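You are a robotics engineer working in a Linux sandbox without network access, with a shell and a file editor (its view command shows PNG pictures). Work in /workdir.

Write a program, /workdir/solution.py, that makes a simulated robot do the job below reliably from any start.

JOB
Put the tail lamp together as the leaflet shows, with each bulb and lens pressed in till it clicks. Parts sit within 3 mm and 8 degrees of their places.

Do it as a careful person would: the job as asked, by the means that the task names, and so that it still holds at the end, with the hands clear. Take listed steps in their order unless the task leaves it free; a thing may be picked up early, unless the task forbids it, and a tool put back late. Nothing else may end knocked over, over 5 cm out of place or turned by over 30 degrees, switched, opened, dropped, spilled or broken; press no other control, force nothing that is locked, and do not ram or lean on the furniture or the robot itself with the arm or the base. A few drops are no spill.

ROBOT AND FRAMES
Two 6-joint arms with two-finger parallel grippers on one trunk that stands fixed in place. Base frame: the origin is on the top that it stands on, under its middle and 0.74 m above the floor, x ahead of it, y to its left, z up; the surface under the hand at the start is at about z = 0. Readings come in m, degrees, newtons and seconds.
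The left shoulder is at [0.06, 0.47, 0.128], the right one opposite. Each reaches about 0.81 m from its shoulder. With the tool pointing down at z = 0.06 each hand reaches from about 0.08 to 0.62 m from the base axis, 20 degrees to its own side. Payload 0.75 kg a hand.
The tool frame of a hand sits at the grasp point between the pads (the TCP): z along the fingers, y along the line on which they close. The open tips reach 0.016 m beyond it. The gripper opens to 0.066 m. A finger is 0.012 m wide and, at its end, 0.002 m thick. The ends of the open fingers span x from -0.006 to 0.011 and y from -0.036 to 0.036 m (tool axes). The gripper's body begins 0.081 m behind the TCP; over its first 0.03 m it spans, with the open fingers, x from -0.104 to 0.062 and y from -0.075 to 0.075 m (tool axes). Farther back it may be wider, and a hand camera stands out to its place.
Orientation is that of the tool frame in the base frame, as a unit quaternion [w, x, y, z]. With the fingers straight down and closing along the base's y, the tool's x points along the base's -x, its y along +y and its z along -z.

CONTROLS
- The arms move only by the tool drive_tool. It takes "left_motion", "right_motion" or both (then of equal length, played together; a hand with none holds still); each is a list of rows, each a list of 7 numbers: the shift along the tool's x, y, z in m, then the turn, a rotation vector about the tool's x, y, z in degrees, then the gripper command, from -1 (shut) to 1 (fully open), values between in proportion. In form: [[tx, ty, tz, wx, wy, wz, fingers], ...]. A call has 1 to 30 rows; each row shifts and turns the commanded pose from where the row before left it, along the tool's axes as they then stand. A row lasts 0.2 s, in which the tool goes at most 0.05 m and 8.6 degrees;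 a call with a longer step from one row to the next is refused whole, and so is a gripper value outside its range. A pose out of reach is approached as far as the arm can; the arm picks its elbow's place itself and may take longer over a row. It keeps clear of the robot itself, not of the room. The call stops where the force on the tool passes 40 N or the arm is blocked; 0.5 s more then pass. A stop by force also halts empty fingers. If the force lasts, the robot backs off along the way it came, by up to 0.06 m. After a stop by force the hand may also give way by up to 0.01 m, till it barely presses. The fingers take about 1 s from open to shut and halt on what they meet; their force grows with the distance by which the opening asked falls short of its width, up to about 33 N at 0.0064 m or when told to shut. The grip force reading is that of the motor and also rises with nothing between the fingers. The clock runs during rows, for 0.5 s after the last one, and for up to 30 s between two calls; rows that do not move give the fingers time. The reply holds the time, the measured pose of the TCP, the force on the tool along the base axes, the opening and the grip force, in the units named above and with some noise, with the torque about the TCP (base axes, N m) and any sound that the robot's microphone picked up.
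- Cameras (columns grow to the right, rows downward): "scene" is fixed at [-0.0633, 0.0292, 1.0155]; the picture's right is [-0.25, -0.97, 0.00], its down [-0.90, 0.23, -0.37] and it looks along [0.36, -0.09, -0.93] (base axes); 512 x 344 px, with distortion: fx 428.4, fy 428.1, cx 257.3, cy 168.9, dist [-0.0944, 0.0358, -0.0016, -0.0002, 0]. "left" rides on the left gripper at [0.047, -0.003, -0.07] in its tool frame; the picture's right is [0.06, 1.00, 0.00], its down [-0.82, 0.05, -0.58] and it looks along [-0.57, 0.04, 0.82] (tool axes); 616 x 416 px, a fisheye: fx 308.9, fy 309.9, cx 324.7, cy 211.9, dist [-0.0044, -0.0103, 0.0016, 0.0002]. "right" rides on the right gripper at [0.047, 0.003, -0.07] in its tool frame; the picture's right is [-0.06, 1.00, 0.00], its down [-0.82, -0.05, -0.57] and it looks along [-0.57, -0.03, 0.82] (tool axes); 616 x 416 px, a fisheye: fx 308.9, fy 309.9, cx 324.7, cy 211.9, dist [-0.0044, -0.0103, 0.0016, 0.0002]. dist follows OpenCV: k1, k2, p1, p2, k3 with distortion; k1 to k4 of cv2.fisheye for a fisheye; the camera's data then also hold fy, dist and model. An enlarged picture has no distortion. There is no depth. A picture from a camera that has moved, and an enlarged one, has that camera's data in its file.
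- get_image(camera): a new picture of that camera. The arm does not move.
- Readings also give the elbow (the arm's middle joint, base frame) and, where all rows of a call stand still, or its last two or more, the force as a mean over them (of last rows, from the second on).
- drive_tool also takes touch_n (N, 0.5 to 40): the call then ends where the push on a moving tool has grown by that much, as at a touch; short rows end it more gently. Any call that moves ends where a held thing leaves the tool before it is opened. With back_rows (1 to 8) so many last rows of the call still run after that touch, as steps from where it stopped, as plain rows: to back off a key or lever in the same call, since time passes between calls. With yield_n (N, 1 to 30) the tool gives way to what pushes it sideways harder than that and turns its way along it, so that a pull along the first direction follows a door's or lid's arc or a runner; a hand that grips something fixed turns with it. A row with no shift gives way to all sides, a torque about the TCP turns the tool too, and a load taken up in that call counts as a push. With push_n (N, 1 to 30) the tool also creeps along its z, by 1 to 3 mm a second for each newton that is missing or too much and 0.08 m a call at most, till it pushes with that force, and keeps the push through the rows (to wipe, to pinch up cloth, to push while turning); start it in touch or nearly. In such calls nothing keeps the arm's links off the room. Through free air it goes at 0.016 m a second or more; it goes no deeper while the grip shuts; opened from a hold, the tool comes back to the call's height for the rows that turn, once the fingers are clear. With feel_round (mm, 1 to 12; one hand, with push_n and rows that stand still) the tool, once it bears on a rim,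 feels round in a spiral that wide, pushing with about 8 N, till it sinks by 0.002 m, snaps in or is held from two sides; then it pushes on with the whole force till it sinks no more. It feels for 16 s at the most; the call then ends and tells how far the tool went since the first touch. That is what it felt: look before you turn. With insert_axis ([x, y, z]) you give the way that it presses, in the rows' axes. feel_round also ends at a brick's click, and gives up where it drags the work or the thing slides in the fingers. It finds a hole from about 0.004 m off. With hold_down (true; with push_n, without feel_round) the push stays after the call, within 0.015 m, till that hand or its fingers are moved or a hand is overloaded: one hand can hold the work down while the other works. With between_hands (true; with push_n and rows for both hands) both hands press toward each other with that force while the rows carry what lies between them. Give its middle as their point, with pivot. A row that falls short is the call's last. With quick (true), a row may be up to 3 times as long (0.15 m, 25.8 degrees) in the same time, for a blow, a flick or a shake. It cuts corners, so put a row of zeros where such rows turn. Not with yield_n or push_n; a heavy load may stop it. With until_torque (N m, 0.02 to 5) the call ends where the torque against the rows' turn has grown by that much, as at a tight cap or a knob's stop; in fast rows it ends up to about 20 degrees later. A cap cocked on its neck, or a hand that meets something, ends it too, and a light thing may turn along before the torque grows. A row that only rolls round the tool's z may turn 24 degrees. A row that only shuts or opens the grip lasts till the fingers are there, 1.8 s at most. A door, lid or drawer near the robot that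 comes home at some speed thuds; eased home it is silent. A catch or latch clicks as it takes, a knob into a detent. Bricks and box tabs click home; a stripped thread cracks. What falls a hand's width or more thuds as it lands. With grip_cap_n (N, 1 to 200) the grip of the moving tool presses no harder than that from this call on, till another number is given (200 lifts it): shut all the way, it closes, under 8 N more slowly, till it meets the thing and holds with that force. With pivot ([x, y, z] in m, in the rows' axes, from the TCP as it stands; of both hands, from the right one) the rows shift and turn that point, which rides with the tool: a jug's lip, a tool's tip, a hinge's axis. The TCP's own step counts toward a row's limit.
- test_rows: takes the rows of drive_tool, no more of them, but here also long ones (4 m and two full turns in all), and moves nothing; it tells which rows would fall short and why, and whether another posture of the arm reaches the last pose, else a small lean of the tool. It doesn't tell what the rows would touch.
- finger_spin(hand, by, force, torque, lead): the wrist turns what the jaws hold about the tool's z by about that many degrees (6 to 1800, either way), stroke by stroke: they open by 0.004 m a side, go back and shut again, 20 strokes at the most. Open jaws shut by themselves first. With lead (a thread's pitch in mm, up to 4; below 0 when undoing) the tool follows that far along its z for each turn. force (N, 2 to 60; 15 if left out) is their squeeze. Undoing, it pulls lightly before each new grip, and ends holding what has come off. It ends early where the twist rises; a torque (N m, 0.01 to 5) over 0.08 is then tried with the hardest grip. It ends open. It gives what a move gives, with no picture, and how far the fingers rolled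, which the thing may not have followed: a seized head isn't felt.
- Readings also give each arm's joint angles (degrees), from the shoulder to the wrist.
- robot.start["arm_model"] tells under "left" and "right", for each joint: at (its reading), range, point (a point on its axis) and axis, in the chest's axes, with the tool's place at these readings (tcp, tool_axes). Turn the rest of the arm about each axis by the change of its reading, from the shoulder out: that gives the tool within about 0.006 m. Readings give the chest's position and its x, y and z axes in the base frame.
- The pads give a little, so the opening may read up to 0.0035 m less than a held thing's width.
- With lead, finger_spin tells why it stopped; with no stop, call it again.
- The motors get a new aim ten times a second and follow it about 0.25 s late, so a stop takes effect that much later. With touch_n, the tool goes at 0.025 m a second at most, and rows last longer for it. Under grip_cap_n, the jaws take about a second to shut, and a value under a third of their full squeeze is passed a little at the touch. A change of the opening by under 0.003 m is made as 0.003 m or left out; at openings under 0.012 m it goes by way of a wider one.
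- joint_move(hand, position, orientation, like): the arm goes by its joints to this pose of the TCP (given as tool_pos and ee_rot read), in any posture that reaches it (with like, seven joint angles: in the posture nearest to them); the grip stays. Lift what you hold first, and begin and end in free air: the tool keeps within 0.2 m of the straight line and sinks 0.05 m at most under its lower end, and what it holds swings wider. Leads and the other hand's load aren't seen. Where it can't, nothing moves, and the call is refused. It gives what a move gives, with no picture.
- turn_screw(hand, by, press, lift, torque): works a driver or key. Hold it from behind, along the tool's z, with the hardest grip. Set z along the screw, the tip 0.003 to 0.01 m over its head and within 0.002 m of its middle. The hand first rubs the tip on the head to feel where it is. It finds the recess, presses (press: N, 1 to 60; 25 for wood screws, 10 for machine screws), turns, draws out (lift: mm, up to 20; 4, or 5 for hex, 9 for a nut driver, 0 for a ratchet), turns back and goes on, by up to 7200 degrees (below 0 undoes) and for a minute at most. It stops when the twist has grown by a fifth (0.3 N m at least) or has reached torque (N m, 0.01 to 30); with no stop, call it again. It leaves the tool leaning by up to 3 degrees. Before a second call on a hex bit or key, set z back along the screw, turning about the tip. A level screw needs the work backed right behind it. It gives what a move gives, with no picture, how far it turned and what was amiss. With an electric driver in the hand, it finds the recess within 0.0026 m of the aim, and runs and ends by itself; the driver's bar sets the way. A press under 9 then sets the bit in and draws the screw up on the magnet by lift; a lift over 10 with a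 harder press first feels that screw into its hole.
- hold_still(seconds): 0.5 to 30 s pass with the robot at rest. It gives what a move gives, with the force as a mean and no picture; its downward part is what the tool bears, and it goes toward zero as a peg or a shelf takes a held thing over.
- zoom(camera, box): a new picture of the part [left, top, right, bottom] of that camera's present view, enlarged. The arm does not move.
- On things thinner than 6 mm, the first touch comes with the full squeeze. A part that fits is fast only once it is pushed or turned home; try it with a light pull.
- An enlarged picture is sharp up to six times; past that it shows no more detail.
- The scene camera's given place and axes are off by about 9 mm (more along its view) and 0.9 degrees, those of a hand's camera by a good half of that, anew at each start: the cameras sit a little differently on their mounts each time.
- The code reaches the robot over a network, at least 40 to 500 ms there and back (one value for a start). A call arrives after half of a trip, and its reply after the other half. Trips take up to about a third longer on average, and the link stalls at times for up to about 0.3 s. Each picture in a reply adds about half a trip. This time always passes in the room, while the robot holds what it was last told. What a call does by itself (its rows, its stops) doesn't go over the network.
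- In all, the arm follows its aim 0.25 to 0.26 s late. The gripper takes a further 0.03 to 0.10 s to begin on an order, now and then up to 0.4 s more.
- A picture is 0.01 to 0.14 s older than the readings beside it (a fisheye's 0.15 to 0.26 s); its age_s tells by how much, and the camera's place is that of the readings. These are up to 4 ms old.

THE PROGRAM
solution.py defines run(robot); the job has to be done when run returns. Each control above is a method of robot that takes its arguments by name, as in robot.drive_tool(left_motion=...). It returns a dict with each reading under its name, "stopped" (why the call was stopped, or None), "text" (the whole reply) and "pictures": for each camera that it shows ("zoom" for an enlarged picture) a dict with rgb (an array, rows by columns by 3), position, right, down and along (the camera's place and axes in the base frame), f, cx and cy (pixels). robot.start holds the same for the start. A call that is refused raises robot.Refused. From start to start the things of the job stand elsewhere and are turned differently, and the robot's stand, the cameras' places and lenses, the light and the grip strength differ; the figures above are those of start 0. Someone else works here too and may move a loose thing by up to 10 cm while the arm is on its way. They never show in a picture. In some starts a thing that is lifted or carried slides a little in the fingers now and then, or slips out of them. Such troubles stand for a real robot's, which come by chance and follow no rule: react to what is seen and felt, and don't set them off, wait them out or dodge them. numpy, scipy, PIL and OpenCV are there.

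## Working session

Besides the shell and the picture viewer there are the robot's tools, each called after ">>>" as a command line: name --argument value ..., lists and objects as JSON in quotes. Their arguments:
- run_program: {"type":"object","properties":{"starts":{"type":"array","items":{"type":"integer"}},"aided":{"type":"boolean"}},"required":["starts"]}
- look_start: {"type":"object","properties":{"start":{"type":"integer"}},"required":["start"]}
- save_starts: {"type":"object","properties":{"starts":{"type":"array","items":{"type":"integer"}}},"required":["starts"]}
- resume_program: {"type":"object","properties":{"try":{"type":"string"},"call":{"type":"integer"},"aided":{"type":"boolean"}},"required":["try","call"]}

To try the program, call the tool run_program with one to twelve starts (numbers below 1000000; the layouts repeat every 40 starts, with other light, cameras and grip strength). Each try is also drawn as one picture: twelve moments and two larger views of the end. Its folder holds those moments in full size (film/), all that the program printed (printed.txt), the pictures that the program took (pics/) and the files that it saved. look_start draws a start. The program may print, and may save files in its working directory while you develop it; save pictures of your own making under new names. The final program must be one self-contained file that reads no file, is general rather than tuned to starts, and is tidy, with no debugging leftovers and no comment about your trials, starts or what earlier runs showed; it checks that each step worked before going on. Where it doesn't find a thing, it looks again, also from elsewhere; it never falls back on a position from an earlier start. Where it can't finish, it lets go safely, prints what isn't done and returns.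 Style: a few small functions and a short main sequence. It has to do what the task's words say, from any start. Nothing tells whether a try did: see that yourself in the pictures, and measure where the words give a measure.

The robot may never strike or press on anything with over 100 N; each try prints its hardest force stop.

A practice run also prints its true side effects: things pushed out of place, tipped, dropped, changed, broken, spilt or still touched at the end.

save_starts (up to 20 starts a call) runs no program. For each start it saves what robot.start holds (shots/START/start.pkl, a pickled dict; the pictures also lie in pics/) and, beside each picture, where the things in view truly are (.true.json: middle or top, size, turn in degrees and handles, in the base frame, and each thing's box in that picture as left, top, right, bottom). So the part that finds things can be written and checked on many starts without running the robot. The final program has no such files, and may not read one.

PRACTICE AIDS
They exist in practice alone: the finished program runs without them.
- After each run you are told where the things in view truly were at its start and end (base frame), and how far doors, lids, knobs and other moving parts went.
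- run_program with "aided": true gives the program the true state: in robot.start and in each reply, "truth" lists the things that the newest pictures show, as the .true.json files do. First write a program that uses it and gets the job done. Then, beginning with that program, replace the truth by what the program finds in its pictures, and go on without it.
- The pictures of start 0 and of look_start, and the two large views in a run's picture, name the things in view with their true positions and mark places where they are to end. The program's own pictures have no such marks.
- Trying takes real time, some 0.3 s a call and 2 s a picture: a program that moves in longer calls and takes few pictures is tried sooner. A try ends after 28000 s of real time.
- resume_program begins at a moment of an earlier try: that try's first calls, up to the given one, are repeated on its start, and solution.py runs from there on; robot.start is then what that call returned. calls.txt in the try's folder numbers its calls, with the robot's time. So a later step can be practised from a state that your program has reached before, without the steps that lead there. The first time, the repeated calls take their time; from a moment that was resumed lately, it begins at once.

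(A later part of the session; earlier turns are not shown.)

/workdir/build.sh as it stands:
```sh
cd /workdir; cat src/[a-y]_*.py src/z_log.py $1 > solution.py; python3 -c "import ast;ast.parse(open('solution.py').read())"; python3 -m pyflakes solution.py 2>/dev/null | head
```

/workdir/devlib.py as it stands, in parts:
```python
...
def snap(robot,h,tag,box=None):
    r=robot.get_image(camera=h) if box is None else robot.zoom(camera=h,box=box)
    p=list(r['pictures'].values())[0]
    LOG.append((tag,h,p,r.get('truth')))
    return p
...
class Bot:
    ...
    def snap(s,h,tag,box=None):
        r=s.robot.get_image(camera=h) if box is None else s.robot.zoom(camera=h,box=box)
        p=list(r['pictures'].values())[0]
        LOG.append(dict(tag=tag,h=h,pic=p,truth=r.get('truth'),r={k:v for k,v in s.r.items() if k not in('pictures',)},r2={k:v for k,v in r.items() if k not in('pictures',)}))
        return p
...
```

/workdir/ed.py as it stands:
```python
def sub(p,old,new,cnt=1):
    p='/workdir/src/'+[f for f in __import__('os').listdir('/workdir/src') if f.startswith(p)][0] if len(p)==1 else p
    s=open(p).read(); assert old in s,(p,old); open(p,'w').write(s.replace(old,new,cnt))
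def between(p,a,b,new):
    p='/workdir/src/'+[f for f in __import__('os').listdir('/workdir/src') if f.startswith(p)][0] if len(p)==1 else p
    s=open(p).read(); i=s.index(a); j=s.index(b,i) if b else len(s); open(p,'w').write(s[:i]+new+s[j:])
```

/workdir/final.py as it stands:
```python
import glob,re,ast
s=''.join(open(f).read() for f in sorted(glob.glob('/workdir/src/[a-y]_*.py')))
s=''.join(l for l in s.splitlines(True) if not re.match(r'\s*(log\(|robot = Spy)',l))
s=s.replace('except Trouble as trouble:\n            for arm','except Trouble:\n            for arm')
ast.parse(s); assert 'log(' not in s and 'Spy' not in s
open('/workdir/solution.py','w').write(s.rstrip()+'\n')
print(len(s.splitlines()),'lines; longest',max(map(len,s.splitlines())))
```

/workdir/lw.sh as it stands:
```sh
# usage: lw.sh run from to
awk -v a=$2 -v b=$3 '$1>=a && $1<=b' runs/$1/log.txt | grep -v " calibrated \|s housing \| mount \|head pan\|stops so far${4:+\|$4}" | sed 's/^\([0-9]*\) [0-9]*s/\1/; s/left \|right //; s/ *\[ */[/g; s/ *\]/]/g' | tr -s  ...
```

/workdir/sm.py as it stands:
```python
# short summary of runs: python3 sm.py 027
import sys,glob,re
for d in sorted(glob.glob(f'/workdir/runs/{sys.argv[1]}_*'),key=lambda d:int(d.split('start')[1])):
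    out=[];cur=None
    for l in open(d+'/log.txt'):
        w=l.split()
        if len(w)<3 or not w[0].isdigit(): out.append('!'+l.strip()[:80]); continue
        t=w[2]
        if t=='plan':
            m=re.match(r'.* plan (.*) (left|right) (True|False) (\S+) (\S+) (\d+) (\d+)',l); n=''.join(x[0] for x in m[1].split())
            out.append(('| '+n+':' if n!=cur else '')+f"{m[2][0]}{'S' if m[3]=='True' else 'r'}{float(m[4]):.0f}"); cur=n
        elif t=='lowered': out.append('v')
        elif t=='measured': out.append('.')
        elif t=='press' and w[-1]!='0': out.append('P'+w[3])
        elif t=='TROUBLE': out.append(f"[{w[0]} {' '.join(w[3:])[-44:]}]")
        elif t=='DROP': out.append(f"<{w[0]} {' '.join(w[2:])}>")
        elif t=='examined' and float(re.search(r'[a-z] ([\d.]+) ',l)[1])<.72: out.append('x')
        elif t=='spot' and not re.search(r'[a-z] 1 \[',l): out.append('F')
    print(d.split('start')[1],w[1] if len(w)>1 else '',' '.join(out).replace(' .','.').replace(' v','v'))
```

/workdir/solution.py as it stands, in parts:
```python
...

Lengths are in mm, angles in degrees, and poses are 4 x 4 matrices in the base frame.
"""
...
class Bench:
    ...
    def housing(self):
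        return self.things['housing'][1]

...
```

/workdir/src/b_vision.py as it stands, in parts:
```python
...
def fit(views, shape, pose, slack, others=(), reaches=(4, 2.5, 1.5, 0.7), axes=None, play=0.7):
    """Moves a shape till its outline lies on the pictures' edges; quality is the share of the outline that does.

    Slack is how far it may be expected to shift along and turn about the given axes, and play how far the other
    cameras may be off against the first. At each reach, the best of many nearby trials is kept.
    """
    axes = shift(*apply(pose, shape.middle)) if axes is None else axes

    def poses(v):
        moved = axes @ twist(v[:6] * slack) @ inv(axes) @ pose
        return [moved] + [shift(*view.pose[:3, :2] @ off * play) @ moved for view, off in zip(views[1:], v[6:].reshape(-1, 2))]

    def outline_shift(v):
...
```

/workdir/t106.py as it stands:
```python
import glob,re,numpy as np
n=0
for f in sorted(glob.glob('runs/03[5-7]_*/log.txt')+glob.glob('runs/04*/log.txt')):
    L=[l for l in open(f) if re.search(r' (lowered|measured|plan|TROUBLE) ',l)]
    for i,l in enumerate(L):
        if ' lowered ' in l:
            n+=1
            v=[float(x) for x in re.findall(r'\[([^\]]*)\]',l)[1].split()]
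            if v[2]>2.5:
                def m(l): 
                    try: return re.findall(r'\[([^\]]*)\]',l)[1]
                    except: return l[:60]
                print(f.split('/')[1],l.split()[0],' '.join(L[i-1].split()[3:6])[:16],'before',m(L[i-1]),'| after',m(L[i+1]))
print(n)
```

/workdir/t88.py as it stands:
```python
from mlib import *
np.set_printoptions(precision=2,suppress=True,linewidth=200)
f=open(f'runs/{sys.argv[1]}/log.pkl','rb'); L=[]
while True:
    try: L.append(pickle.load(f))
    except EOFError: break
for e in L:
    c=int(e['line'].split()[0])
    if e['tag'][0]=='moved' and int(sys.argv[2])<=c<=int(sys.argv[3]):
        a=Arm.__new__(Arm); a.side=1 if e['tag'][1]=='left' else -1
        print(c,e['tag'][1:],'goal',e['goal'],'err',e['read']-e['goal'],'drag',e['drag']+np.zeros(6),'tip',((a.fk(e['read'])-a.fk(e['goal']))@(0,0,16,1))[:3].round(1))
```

>>> run_program --starts '[3027,3035,3015,3029,3028,3003,3005,3009,3000,3004,3036,3026]'

```text
start 3027: the program ran to its end; ended at 1326 s after 540 calls; force stops 0; side effects: none; picture: runs/045_start3027/film.png
truly, at the start (base frame, m): lamp reflector middle [0.188, 0.366, 0.013], turned -164.0 degrees; stop bulb middle [-0.059, 0.154, 0.013], turned 116.0 degrees; amber bulb middle [0.095, 0.054, 0.008], turned -27.0 degrees; amber bulb middle [0.217, 0.304, 0.008], turned 2.0 degrees; stop lens middle [0.246, -0.238, 0.023], turned 178.0 degrees; indicator lens middle [0.271, 0.039, 0.02], turned -177.0 degrees; indicator lens middle [0.26, -0.11, 0.02], turned -14.0 degrees; leaflet middle [0.424, 0.03, 0.133], turned -90.0 degrees
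truly, at the end (base frame, m): lamp reflector middle [0.165, 0.029, 0.033], turned -91.0 degrees; amber bulb middle [0.165, 0.118, 0.039], turned 90.0 degrees; stop lens middle [0.165, 0.03, 0.049], turned 90.0 degrees; indicator lens middle [0.165, 0.118, 0.046], turned 90.0 degrees; indicator lens middle [0.165, -0.058, 0.046], turned -89.0 degrees

start 3035: the program ran to its end; ended at 1330 s after 504 calls; force stops 0; side effects: none; picture: runs/045_start3035/film.png
truly, at the start (base frame, m): lamp reflector middle [0.232, 0.256, 0.013], turned -110.0 degrees; stop bulb middle [0.305, 0.127, 0.013], turned 96.0 degrees; amber bulb middle [0.074, 0.197, 0.007], turned 170.0 degrees; amber bulb middle [0.108, 0.305, 0.016], turned 81.0 degrees; stop lens middle [0.271, -0.328, 0.023], turned -163.0 degrees; indicator lens middle [0.273, -0.23, 0.02], turned -85.0 degrees; indicator lens middle [0.098, -0.285, 0.02], turned -123.0 degrees; leaflet middle [0.477, -0.088, 0.133], turned -88.0 degrees
truly, at the end (base frame, m): lamp reflector middle [0.215, 0.03, 0.033], turned 88.0 degrees; stop bulb middle [0.215, 0.03, 0.043], turned 90.0 degrees; amber bulb middle [0.215, 0.118, 0.039], turned 88.0 degrees; stop lens middle [0.215, 0.03, 0.049], turned -90.0 degrees; indicator lens middle [0.215, 0.118, 0.046], turned -90.0 degrees; indicator lens middle [0.215, -0.058, 0.046], turned -90.0 degrees; leaflet middle [0.477, -0.088, 0.133], turned -88.0 degrees

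start 3015: the program ran to its end; ended at 1244 s after 495 calls; force stops 0; side effects: none; picture: runs/045_start3015/film.png
truly, at the start (base frame, m): lamp reflector middle [0.319, 0.164, 0.013], turned -113.0 degrees; stop bulb middle [0.089, -0.012, 0.013], turned -50.0 degrees; amber bulb middle [0.147, -0.006, 0.008], turned 108.0 degrees; amber bulb middle [0.201, 0.381, 0.008], turned 35.0 degrees; stop lens middle [0.32, -0.137, 0.023], turned 99.0 degrees; indicator lens middle [0.189, -0.367, 0.02], turned 50.0 degrees; indicator lens middle [0.065, -0.143, 0.02], turned -61.0 degrees; leaflet middle [0.474, -0.07, 0.133], turned -90.0 degrees
truly, at the end (base frame, m): lamp reflector middle [0.215, -0.07, 0.033], turned -90.0 degrees; amber bulb middle [0.215, -0.158, 0.039], turned 90.0 degrees; amber bulb middle [0.215, 0.018, 0.039], turned 90.0 degrees; stop lens middle [0.215, -0.07, 0.049], turned 90.0 degrees; indicator lens middle [0.215, -0.158, 0.046], turned 90.0 degrees; indicator lens middle [0.215, 0.018, 0.046], turned -90.0 degrees; leaflet middle [0.474, -0.07, 0.133], turned -90.0 degrees

start 3029: the program ran to its end; ended at 1226 s after 476 calls; force stops 0; side effects: none; picture: runs/045_start3029/film.png
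truly, at the start (base frame, m): lamp reflector middle [0.301, 0.288, 0.013], turned -161.0 degrees; stop bulb middle [0.098, 0.292, 0.013], turned -162.0 degrees; amber bulb middle [0.057, 0.222, 0.008], turned 168.0 degrees; amber bulb middle [0.388, -0.068, 0.008], turned -90.0 degrees; stop lens middle [0.319, -0.234, 0.023], turned 172.0 degrees; indicator lens middle [0.162, -0.34, 0.02], turned -84.0 degrees; indicator lens middle [0.196, -0.26, 0.02], turned 91.0 degrees; leaflet middle [0.527, -0.031, 0.133], turned -90.0 degrees
truly, at the end (base frame, m): lamp reflector middle [0.265, -0.02, 0.033], turned 90.0 degrees; stop bulb middle [0.265, -0.02, 0.043], turned 90.0 degrees; amber bulb middle [0.265, -0.108, 0.039], turned -89.0 degrees; stop lens middle [0.265, -0.02, 0.049], turned 90.0 degrees; indicator lens middle [0.265, -0.108, 0.046], turned 90.0 degrees; indicator lens middle [0.265, 0.068, 0.046], turned 90.0 degrees

start 3028: the program ran to its end; ended at 1329 s after 468 calls; force stops 0; side effects: none; picture: runs/045_start3028/film.png
truly, at the start (base frame, m): lamp reflector middle [0.333, 0.269, 0.013], turned -49.0 degrees; stop bulb middle [0.139, 0.232, 0.013], turned -120.0 degrees; amber bulb middle [0.427, 0.068, 0.008], turned 20.0 degrees; amber bulb middle [0.415, 0.196, 0.008], turned -71.0 degrees; stop lens middle [0.302, -0.198, 0.023], turned 85.0 degrees; indicator lens middle [0.189, -0.326, 0.02], turned 79.0 degrees; indicator lens middle [0.113, -0.011, 0.02], turned 42.0 degrees; leaflet middle [0.566, 0.057, 0.133], turned -88.0 degrees
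truly, at the end (base frame, m): lamp reflector middle [0.315, 0.03, 0.033], turned -90.0 degrees; stop bulb middle [0.315, 0.03, 0.043], turned 89.0 degrees; amber bulb middle [0.315, -0.058, 0.039], turned 90.0 degrees; amber bulb middle [0.315, 0.118, 0.039], turned 89.0 degrees; stop lens middle [0.315, 0.03, 0.049], turned 90.0 degrees; indicator lens middle [0.315, -0.058, 0.046], turned 90.0 degrees; indicator lens middle [0.315, 0.118, 0.046], turned 90.0 degrees

start 3003: the program ran to its end; ended at 1375 s after 512 calls; force stops 0; side effects: none; picture: runs/045_start3003/film.png
truly, at the start (base frame, m): lamp reflector middle [0.322, 0.253, 0.013], turned -108.0 degrees; stop bulb middle [0.119, 0.071, 0.013], turned -80.0 degrees; amber bulb middle [0.117, 0.315, 0.008], turned -167.0 degrees; amber bulb middle [0.38, 0.039, 0.008], turned -137.0 degrees; stop lens middle [0.131, -0.113, 0.023], turned 82.0 degrees; indicator lens middle [0.318, -0.264, 0.02], turned 22.0 degrees; indicator lens middle [0.185, -0.362, 0.02], turned -116.0 degrees; leaflet middle [0.528, -0.009, 0.133], turned -89.0 degrees
truly, at the end (base frame, m): lamp reflector middle [0.265, -0.02, 0.033], turned 90.0 degrees; amber bulb middle [0.265, 0.068, 0.039], turned 90.0 degrees; amber bulb middle [0.265, -0.108, 0.039], turned 90.0 degrees; stop lens middle [0.265, -0.02, 0.049], turned 90.0 degrees; indicator lens middle [0.265, 0.068, 0.046], turned 90.0 degrees; indicator lens middle [0.265, -0.108, 0.046], turned -90.0 degrees

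start 3005: the program ran to its end; ended at 1367 s after 521 calls; force stops 0; side effects: none; picture: runs/045_start3005/film.png
truly, at the start (base frame, m): lamp reflector middle [0.416, 0.255, 0.013], turned 90.0 degrees; stop bulb middle [0.198, 0.369, 0.014], turned 61.0 degrees; amber bulb middle [0.399, 0.375, 0.008], turned 126.0 degrees; amber bulb middle [0.346, 0.25, 0.008], turned 154.0 degrees; stop lens middle [0.3, -0.248, 0.023], turned -122.0 degrees; indicator lens middle [0.416, -0.162, 0.02], turned -155.0 degrees; indicator lens middle [0.082, -0.244, 0.02], turned -179.0 degrees; leaflet middle [0.571, 0.051, 0.133], turned -90.0 degrees
truly, at the end (base frame, m): lamp reflector middle [0.315, 0.03, 0.033], turned 90.0 degrees; stop bulb middle [0.315, 0.03, 0.043], turned 90.0 degrees; amber bulb middle [0.315, 0.118, 0.039], turned 91.0 degrees; amber bulb middle [0.315, -0.058, 0.039], turned -90.0 degrees; stop lens middle [0.315, 0.03, 0.049], turned 90.0 degrees; indicator lens middle [0.315, 0.118, 0.046], turned -90.0 degrees; indicator lens middle [0.315, -0.058, 0.046], turned 90.0 degrees

start 3009: the program ran to its end; ended at 1270 s after 492 calls; force stops 0; side effects: none; picture: runs/045_start3009/film.png
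truly, at the start (base frame, m): lamp reflector middle [0.304, 0.209, 0.013], turned 35.0 degrees; stop bulb middle [0.368, -0.031, 0.013], turned 30.0 degrees; amber bulb middle [0.204, 0.168, 0.015], turned -126.0 degrees; amber bulb middle [0.214, 0.102, 0.018], turned 68.0 degrees; stop lens middle [0.296, -0.252, 0.023], turned -87.0 degrees; indicator lens middle [0.043, -0.15, 0.02], turned -120.0 degrees; indicator lens middle [0.181, -0.224, 0.02], turned 86.0 degrees; leaflet middle [0.533, -0.023, 0.133], turned -90.0 degrees
truly, at the end (base frame, m): lamp reflector middle [0.265, -0.02, 0.033], turned -88.0 degrees; stop bulb middle [0.265, -0.02, 0.043], turned -91.0 degrees; amber bulb middle [0.265, 0.068, 0.039], turned -90.0 degrees; amber bulb middle [0.265, -0.108, 0.039], turned 88.0 degrees; stop lens middle [0.265, -0.02, 0.049], turned -90.0 degrees; indicator lens middle [0.265, 0.068, 0.046], turned 90.0 degrees; indicator lens middle [0.265, -0.108, 0.046], turned 90.0 degrees

start 3000: the program ran to its end; ended at 1338 s after 557 calls; force stops 0; side effects: none; picture: runs/045_start3000/film.png
truly, at the start (base frame, m): lamp reflector middle [0.438, 0.269, 0.013], turned -179.0 degrees; stop bulb middle [0.346, 0.402, 0.013], turned 33.0 degrees; amber bulb middle [0.362, 0.114, 0.018], turned 89.0 degrees; amber bulb middle [0.202, 0.365, 0.008], turned -26.0 degrees; stop lens middle [0.403, -0.166, 0.023], turned 73.0 degrees; indicator lens middle [0.284, -0.21, 0.02], turned 115.0 degrees; indicator lens middle [0.218, -0.321, 0.02], turned 151.0 degrees; leaflet middle [0.569, 0.014, 0.133], turned -91.0 degrees
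truly, at the end (base frame, m): lamp reflector middle [0.315, 0.03, 0.033], turned 90.0 degrees; stop bulb middle [0.315, 0.03, 0.043], turned 90.0 degrees; amber bulb middle [0.315, -0.058, 0.039], turned 91.0 degrees; amber bulb middle [0.315, 0.118, 0.039], turned 89.0 degrees; stop lens middle [0.315, 0.03, 0.049], turned 90.0 degrees; indicator lens middle [0.315, 0.118, 0.046], turned -90.0 degrees; indicator lens middle [0.315, -0.058, 0.046], turned -90.0 degrees

start 3004: the program ran to its end; ended at 1316 s after 485 calls; force stops 0; side effects: none; picture: runs/045_start3004/film.png
truly, at the start (base frame, m): lamp reflector middle [0.303, 0.197, 0.013], turned -91.0 degrees; stop bulb middle [0.186, 0.281, 0.013], turned 17.0 degrees; amber bulb middle [0.186, 0.189, 0.008], turned 39.0 degrees; amber bulb middle [0.231, 0.177, 0.008], turned 125.0 degrees; stop lens middle [0.261, -0.309, 0.023], turned 133.0 degrees; indicator lens middle [0.036, -0.161, 0.02], turned -20.0 degrees; indicator lens middle [0.14, -0.298, 0.02], turned -167.0 degrees; leaflet middle [0.471, -0.014, 0.133], turned -93.0 degrees
truly, at the end (base frame, m): lamp reflector middle [0.215, -0.02, 0.033], turned 90.0 degrees; stop bulb middle [0.215, -0.02, 0.043], turned 90.0 degrees; amber bulb middle [0.215, 0.068, 0.039], turned 92.0 degrees; amber bulb middle [0.215, -0.108, 0.039], turned -90.0 degrees; stop lens middle [0.215, -0.02, 0.049], turned 90.0 degrees; indicator lens middle [0.215, 0.068, 0.046], turned -90.0 degrees; indicator lens middle [0.215, -0.108, 0.046], turned -90.0 degrees

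start 3036: the program ran to its end; ended at 1383 s after 522 calls; force stops 0; side effects: none; picture: runs/045_start3036/film.png
truly, at the start (base frame, m): lamp reflector middle [0.308, 0.212, 0.013], turned -1.0 degrees; stop bulb middle [0.165, 0.075, 0.013], turned -163.0 degrees; amber bulb middle [0.118, 0.28, 0.008], turned 147.0 degrees; amber bulb middle [0.231, 0.396, 0.008], turned -36.0 degrees; stop lens middle [0.414, -0.131, 0.023], turned -70.0 degrees; indicator lens middle [0.408, 0.02, 0.02], turned -7.0 degrees; indicator lens middle [0.161, -0.071, 0.02], turned -35.0 degrees; leaflet middle [0.574, 0.03, 0.133], turned -90.0 degrees
truly, at the end (base frame, m): lamp reflector middle [0.315, 0.03, 0.033], turned -90.0 degrees; stop bulb middle [0.315, 0.03, 0.043], turned 90.0 degrees; amber bulb middle [0.315, -0.058, 0.039], turned 89.0 degrees; amber bulb middle [0.315, 0.118, 0.039], turned 90.0 degrees; stop lens middle [0.315, 0.03, 0.049], turned 90.0 degrees; indicator lens middle [0.315, 0.118, 0.046], turned -90.0 degrees; indicator lens middle [0.315, -0.058, 0.046], turned -90.0 degrees

start 3026: the program ran to its end; ended at 1432 s after 521 calls; force stops 0; side effects: none; picture: runs/045_start3026/film.png
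truly, at the start (base frame, m): lamp reflector middle [0.318, 0.236, 0.013], turned 9.0 degrees; stop bulb middle [0.048, 0.112, 0.013], turned -67.0 degrees; amber bulb middle [0.342, -0.016, 0.008], turned 89.0 degrees; amber bulb middle [0.117, 0.144, 0.008], turned 139.0 degrees; stop lens middle [0.315, -0.329, 0.023], turned 79.0 degrees; indicator lens middle [0.235, -0.195, 0.02], turned -68.0 degrees; indicator lens middle [0.073, -0.153, 0.02], turned -157.0 degrees; leaflet middle [0.478, -0.024, 0.133], turned -91.0 degrees
truly, at the end (base frame, m): lamp reflector middle [0.215, 0.03, 0.033], turned -90.0 degrees; amber bulb middle [0.215, -0.058, 0.039], turned 89.0 degrees; stop lens middle [0.215, 0.03, 0.049], turned -90.0 degrees; indicator lens middle [0.215, -0.058, 0.046], turned -90.0 degrees; indicator lens middle [0.215, 0.118, 0.046], turned 90.0 degrees
```

```bash
cd /workdir; python3 sm.py 045 | cut -c1-260; sed -i "s#glob.glob('runs/03\[5-7\]_\*/log.txt')+glob.glob('runs/04\*/log.txt')#glob.glob('runs/045*/log.txt')#" t106.py; python3 t106.py; grep -c "heard: snap" runs/045*/log.txt | tr '\n' ' '; grep -h "heard" runs/045*/log.txt | sed 's/.*heard/heard/' | sort | uniq -c; grep TROUBLE runs/045*/log.txt | cut -c6-150
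```

```text
3000 1331s | r:lS2 [89 reflector the reflector is not where it was] lS9.....v. | sb:lS22......v. P16 | lab:lr39 lS18...v. P16 | rab:lr38 lS32...v..v.....v. P16 | sl:rS1...v. P24 | lil:rS6.....v. P24 | ril:rS0...v. P24
3003 1367s | r:lS2...v. | sb:lS30....v. P20 | lab:lS20...v. P20 | rab:lr30 [239 ulb the right amber bulb is not where it was] lr36 rS26...v. P24 | sl:rr12 rS1....v. P24 | lil:rS1......v. P24 | ril:rS2...v. P20
3004 1308s | r:lS3...v. | sb:lr27 lS19....v. P16 | lab:lr30 lS32...v. P16 | rab:rS27....v. P16 | sl:rS0.....v. P24 | lil:rS8....v. P20 | ril:rS1...v. P20
3005 1360s | r:lS2....v. | sb:lr27 lS18......v. P20 | lab:lS29....v. P16 | rab:lr30 rS24...v..v. P16 | sl:rS1 [370 stop lens the stop lens is not where it was] rS3....v. P24 | lil:rS8...v. P20 | ril:rS1...v. P24
3009 1263s x x | r:lS2....v. | sb:rS21...v. P20 | lab:lr35 rS19...v. P16 | rab:lS33...v. P20 | sl:rS0...v. P28 | lil:rr13 rS1....v. P24 | ril:rS0....v. P24
3015 1238s | r:lS8...v. | sb:rr52 rS19...v. P16 | lab:lr42 lS18....v. P16 | rab:lr50 lS18....v. P20 | sl:rS0...v. P24 | lil:rS26...v. P24 | ril:rS2...v. P20
3026 1424s | r:lS2...v. | sb:lr45 rS19 [154 stop bulb the stop bulb is not where it was] rS24.....v. P16 | lab:lS28....v. P16 | rab:rr31 lr27 lS18.....v. P16 | sl:rS1...v. P24 | lil:rS8...v. P20 | ril:rS0...v. P20
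3027 1318s | r:lS8....v. | sb:lr60 lr56 lS17...v. P16 | lab:lr30 lS17......v. P16 | rab:lr58 [318 right amber bulb something is in the way] lr100 lS21...v. P20 | sl:rS14...v. P24 | lil:lS0.....v. P16 | ril:rS3...v. P20
3028 1318s | r:lS2...v. | sb:lS20...v. P20 | lab:lS17....v. P16 | rab:lr30 lS16...v. P16 | sl:rS1...v. P24 | lil:lS4...v. P20 | ril:rS1...v. P24
3029 1218s | r:lS2...v. | sb:lS20......v. P16 | lab:lS19......v. P20 | rab:rr30 rS18...v. P20 | sl:rS0...v. P24 | lil:rS1...v. P20 | ril:rS3...v. P24
3035 1323s | r:lS2...v....v. | sb:lS21.....v. P16 | lab:lr48 lS18...v. P4 | rab:lr44 rS18...v. P16 | sl:rS1...v. P24 | lil:rS5...v. P24 | ril:rS4 [448 the right indicator lens is not where it was] rS3....v. P20
3036 1375s | r:lS2.....v. | sb:lS19......v....v. P20 | lab:lr30 lS22...v. P28 | rab:lS29.....v. P16 | sl:rS0....v. P24 | lil:lS1...v. P24 | ril:rS1 [472 the right indicator lens is not where it was] rS10...v. P24
045_start3000 339 right amber bulb before   0.1 -87.6  35.6  -0.1   0.2  -2.9 | after   3.  -89.2  31.6  -1.   -0.1   2.1
045_start3000 350 right amber bulb before   0.2 -87.7  34.7  -0.2   0.    3.1 | after   0.6 -88.8  28.4  -0.7   0.1   3.5
045_start3003 442 left indicator l before  -0.7  88.   37.4  -0.1   0.2 180.  | after    0.4   88.6   29.8    0.6    0.3 -179.9
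045_start3005 335 right amber bulb before    0.   -87.3   36.2   -0.2    0.3 -178.5 | after   4.7 -86.5  31.5  -1.5  -1.5 177. 
045_start3035 111 reflector 0.91 [ before  0.3 -0.8 36.7 -0.1 -0.  -0.1 | after  0.1 -2.4 30.1  5.1 -0.1  0.2
045_start3036 179 stop bulb 0.9 before -0.7 -0.2 36.1  0.3 -0.2  0.2 | after  2.7 -0.8 31.2  0.5 -1.  -0.4
89
runs/045_start3000/log.txt:6 runs/045_start3003/log.txt:6 runs/045_start3004/log.txt:6 runs/045_start3005/log.txt:6 runs/045_start3009/log.txt:6 runs/045_start3015/log.txt:6 runs/045_start3026/log.txt:6 runs/045_start3027/log.txt:6 runs/045_start3028/log.txt:6 runs/045_start3029/log.txt:6 runs/045_start3035/log.txt:6 runs/045_start3036/log.txt:6      72 heard: snap']
045_start3000/log.txt:89 240s TROUBLE reflector the reflector is not where it was
045_start3003/log.txt:239 705s TROUBLE right amber bulb the right amber bulb is not where it was
045_start3005/log.txt:370 1003s TROUBLE stop lens the stop lens is not where it was
045_start3026/log.txt:154 464s TROUBLE stop bulb the stop bulb is not where it was
045_start3027/log.txt:318 832s TROUBLE right amber bulb something is in the way
045_start3035/log.txt:448 1209s TROUBLE right indicator lens the right indicator lens is not where it was
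045_start3036/log.txt:472 1270s TROUBLE right indicator lens the right indicator lens is not where it was
```

View /workdir/runs/045_start3027/film.png

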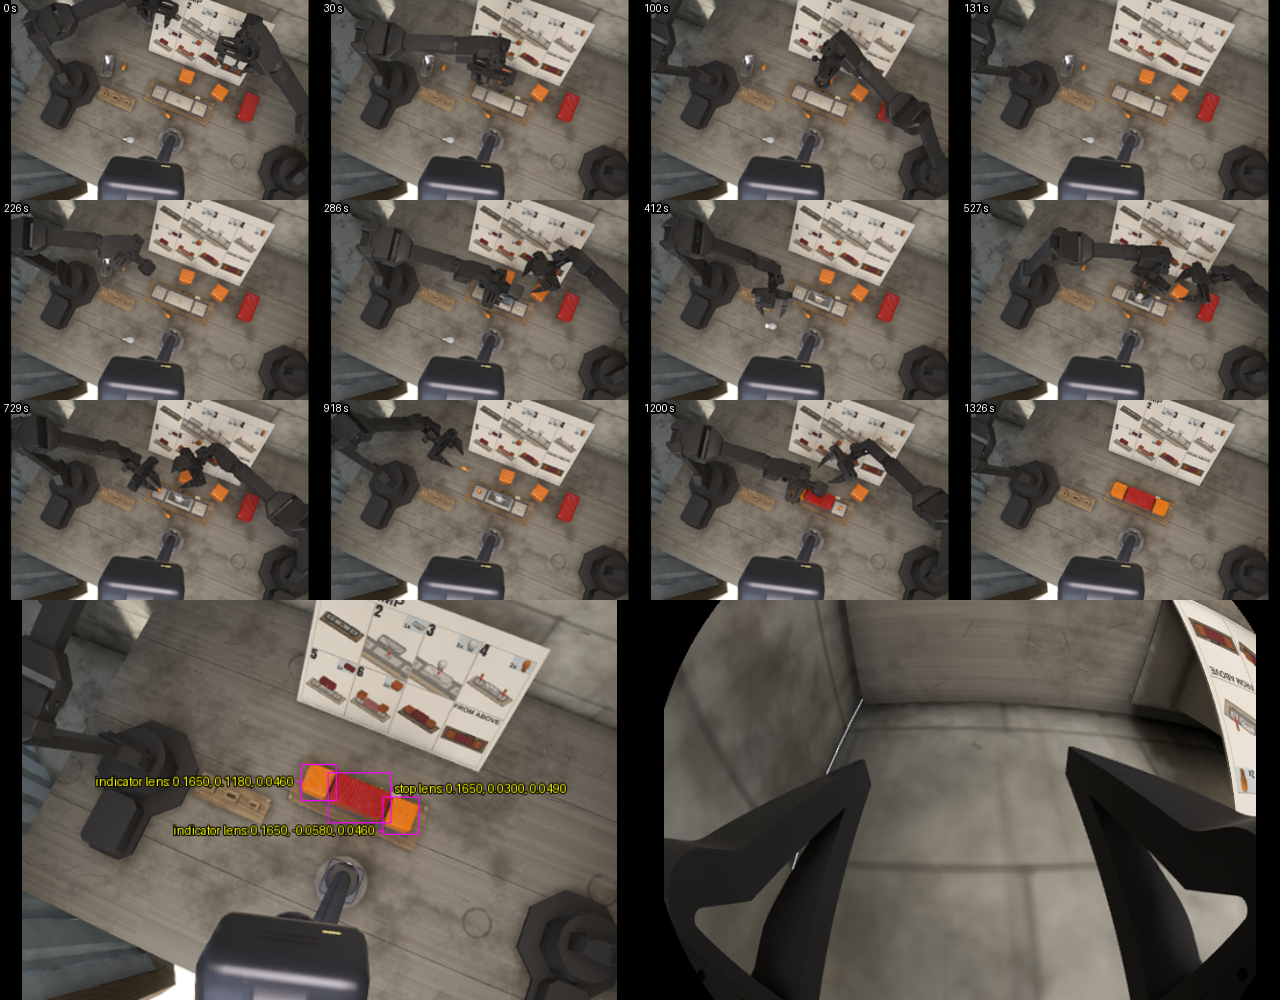

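```bash
cd /workdir; W=190 sh lw.sh 045_start3027 305 345; python3 t88.py 045_start3027 312 320; echo; grep -n -B6 -A1 "press 4 .* 1$" runs/045_start3035/log.txt | cut -c1-170
```

```text
308 spot amber bulb 1[(0.86, 3)]
311 examined amber bulb 0.94 0[101.4 51.7 7.8][-0.4 -0.9 -0.]
311 plan amber bulb left False 57.71 15 25 25[246.1 191.6 8.1]
314 pregrasp amber bulb 0.94 0.92[0.1 -0.2 0.7 0.3 -0.2 0.1]
318 TROUBLE amber bulb something is in the way
323 spot amber bulb 1[(0.87, 3)]
326 examined amber bulb 0.94 0[100.2 48.3 7.4][0.3 1. -0.]
326 plan amber bulb left False 99.72 15 25 25[246.1 191.6 8.1]
329 pregrasp amber bulb 0.96 0.93[0. 0.3 0.9 -0.1 0.1 -0.2]
332 gripped amber bulb 14.1 18.6[-1.2 -0.8 -0.7 -0. -0.3 -0.]
312 ('left', 0) goal [ 72.61  12.02 111.41  26.51  51.73 -81.25] err [ 0.06  0.09 -0.16 -0.12 -0.34  0.22] drag [-1. -1.  1.  1. -1.  1.] tip [ 0.8 -1.8  0.1]
315 ('left', 0) goal [ 73.56  13.92 111.63  27.36  49.51 -81.74] err [ 0.07  0.05  0.14 -0.07 -0.27  0.42] drag [ 1.  1.  1.  1. -1. -1.] tip [-0.1  0.1 -1.1]
316 ('left', 0) goal [ 75.52  18.62 111.83  29.79  44.51 -83.49] err [ 0.07 -0.09  0.21 -0.1  -0.01  0.23] drag [ 1.  1.  1.  1. -1. -1.] tip [-0.6  1.3 -0.4]
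317 ('left', 0) goal [ 75.52  18.62 111.83  29.79  44.51 -83.49] err [-0.03 -0.07  0.15  0.04  0.15 -0.31] drag [ 1.  1.  1.  1. -1. -1.] tip [-0.4  1.3 -0.2]
318 ('left', 0) goal [ 75.52  18.62 111.83  29.79  44.51 -83.49] err [-0.68 -1.56 -0.12  0.14  0.53  0.31] drag [ 1.  1.  1.  1. -1. -1.] tip [ 4.6 -2.2 11.9]
319 ('left', 0) goal [ 74.85  12.73 109.08  26.47  51.   -78.19] err [ 0.42  0.34 -0.07  0.18 -1.28 -0.43] drag [ 0. -1. -1. -1.  1.  1.] tip [-1.  -4.6 -1.6]

143-258 728s trued 0.95 [-0.2 -0.2  0.2 -0.   0.1  0. ]
144-258 728s knocked 0.82 0.85
145-258 728s measured left amber bulb 0.82 [-0.2 -0.  -0.1  0.   0.  -0. ] [-0.2 88.2 21.7  0.3 -0.5 -0.3]
146-263 745s trued 0.96 [-0.2 -0.5  0.2 -0.1  0.2 -0.1]
147-263 745s in place left amber bulb 0.9 [ 0.5 -0.4 -0.6 -0.9  1.  -0.2]
148-268 760s told drive_tool ['heard: snap']
149:268 760s press 4 [1.2, -2.6, 8.1] [-0.7 -1.5  0.8] 1
150-273 768s spot right amber bulb 1 [(0.72, 1)]
```

```bash
cd /workdir; python3 t88.py 045_start3000 334 339; echo; python3 t88.py 045_start3005 330 335; echo; python3 t88.py 045_start3036 174 179; echo; python3 t88.py 045_start3035 106 111
```

```text
334 ('left', 0) goal [  69.93   26.27  102.26 -102.52   14.29  109.33] err [ 0.06  0.16 -0.08  0.99 -0.   -1.03] drag [-1.  1.  1. -1.  1.  1.] tip [-0.5  0.1 -1.8]
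335 ('left', 0) goal [  69.93   26.27  102.26 -102.52   14.29  109.33] err [-0.05 -0.04  0.05  0.2  -0.06 -0.09] drag [-1.  1.  1. -1.  1.  1.] tip [ 0.2  0.5 -0.1]
338 ('left', 0) goal [  71.12   27.55  101.69 -100.55   17.66  109.97] err [-0.24 -0.3  -0.05  0.26  0.05 -0.36] drag [ 1.  1. -1.  1.  1.  1.] tip [2.6 0.7 3.3]
339 ('left', 2) goal [  71.12   28.26  101.86 -103.44   17.8   112.99] err [-0.2  -0.73 -0.29  1.02  0.12 -0.48] drag [ 0.  1.  1. -1.  1.  1.] tip [ 3.1 -0.6  8.8]

330 ('right', 0) goal [  50.36   11.4   122.99   91.84   18.39 -111.72] err [-0.01  0.25  0.11 -0.53  0.11  0.29] drag [-1.  1.  1.  1.  1. -1.] tip [-1.2 -0.9 -3.1]
331 ('right', 0) goal [  50.36   11.4   122.99   91.84   18.39 -111.72] err [-0.03  0.   -0.03  0.34  0.11 -0.34] drag [-1.  1.  1.  1.  1. -1.] tip [0.2 0.4 0.5]
334 ('right', 0) goal [  51.02   12.16  123.8    98.56   16.95 -117.26] err [-0.38 -0.13 -0.23  0.23  0.23 -0.25] drag [ 1.  1.  1.  1. -1. -1.] tip [3.2 0.1 3. ]
335 ('right', 2) goal [  51.02   13.03  124.05  101.86   17.16 -120.74] err [-0.3  -0.76 -0.27  0.96  0.03 -1.28] drag [-0.  1.  1.  1.  1. -1.] tip [4.4 1.3 8.9]

174 ('left', 0) goal [ 47.04  17.39 116.91  91.99  32.97  61.16] err [ 0.11  0.04  0.21  0.18 -0.31 -0.22] drag [-1.  1.  1.  1.  1. -1.] tip [-0.5  0.6 -1.8]
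175 ('left', 0) goal [ 47.04  17.39 116.91  91.99  32.97  61.16] err [ 0.07 -0.11  0.06 -0.18 -0.04 -0.14] drag [-1.  1.  1.  1.  1. -1.] tip [-0.8  0.1  0.2]
178 ('left', 0) goal [ 46.81  18.51 117.18  93.99  33.59  58.32] err [-0.15 -0.24  0.05  0.89  0.11 -0.94] drag [-1.  1.  1.  1.  1. -1.] tip [ 1.8 -0.3  3.3]
179 ('left', 2) goal [ 46.81  19.12 117.32  95.08  33.64  57.  ] err [-0.16 -0.56 -0.33  0.09  0.43 -0.5 ] drag [ 0.    1.    1.    1.    0.74 -1.  ] tip [ 1.8 -1.8  7.7]

106 ('left', 0) goal [ 70.74  26.57  83.92  -0.01  69.37 -15.71] err [-0.17  0.07 -0.13 -0.1  -0.    0.04] drag [-1.  1.  1. -1. -1.  1.] tip [ 1.9 -0.   0.1]
107 ('left', 0) goal [ 70.74  26.57  83.92  -0.01  69.37 -15.71] err [ 0.03 -0.05 -0.2   0.01  0.15 -0.03] drag [-1.  1.  1. -1. -1.  1.] tip [-0.  -0.7  1.5]
110 ('left', 0) goal [ 70.78  27.04  84.54  -0.03  68.29 -15.6 ] err [ 0.07 -0.05 -0.52  0.08  0.29 -0.08] drag [ 0.59  1.    1.   -0.23 -1.    1.  ] tip [-0.1 -2.1  2.9]
111 ('left', 2) goal [ 70.78  27.37  84.9   -0.03  67.6  -15.6 ] err [ 0.12 -0.43 -0.48  0.17 -0.19 -0.06] drag [ 0.    1.    1.   -0.01 -1.    0.03] tip [-0.2 -4.4  5.9]
```

```bash
cd /workdir; python3 - <<'E'
from ed import *
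import re
p='/workdir/src/b_vision.py'; s=open(p).read()
s=s.replace('the best of many nearby trials is kept','the best of many nearby poses is kept'); s=re.sub(r'\btrials\b','nudges',s); open(p,'w').write(s)
sub('a','''Lengths are in mm, angles''','''Things are found by fitting the outlines of their shapes to pictures, and the arms are calibrated on the housing.
Each part is grasped, lined up over its place under both hands' cameras, lowered in, and pressed till it is heard to snap.
Lengths are in mm, angles''')
E
python3 final.py; python3 lint.py; grep -n -i -E '#|"""' solution.py | grep -i -E 'trial|start|earlier|run |debug|todo'; sed -n 1,8p solution.py; sh build.sh; rm -rf old/src_046; cp -r src old/src_046
```

```text
1472 lines; longest 132
[(120, 65), (130, 4), (140, 0)]
563:        """The rows, in mm, that turn all joints evenly from start to end."""
"""Puts the tail lamp together: reflector, stop bulb, amber bulbs, stop lens, indicator lenses.

Things are found by fitting the outlines of their shapes to pictures, and the arms are calibrated on the housing.
Each part is grasped, lined up over its place under both hands' cameras, lowered in, and pressed till it is heard to snap.
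Lengths are in mm, angles in degrees, and poses are 4 x 4 matrices in the base frame.
"""
from collections import namedtuple
from contextlib import suppress
```

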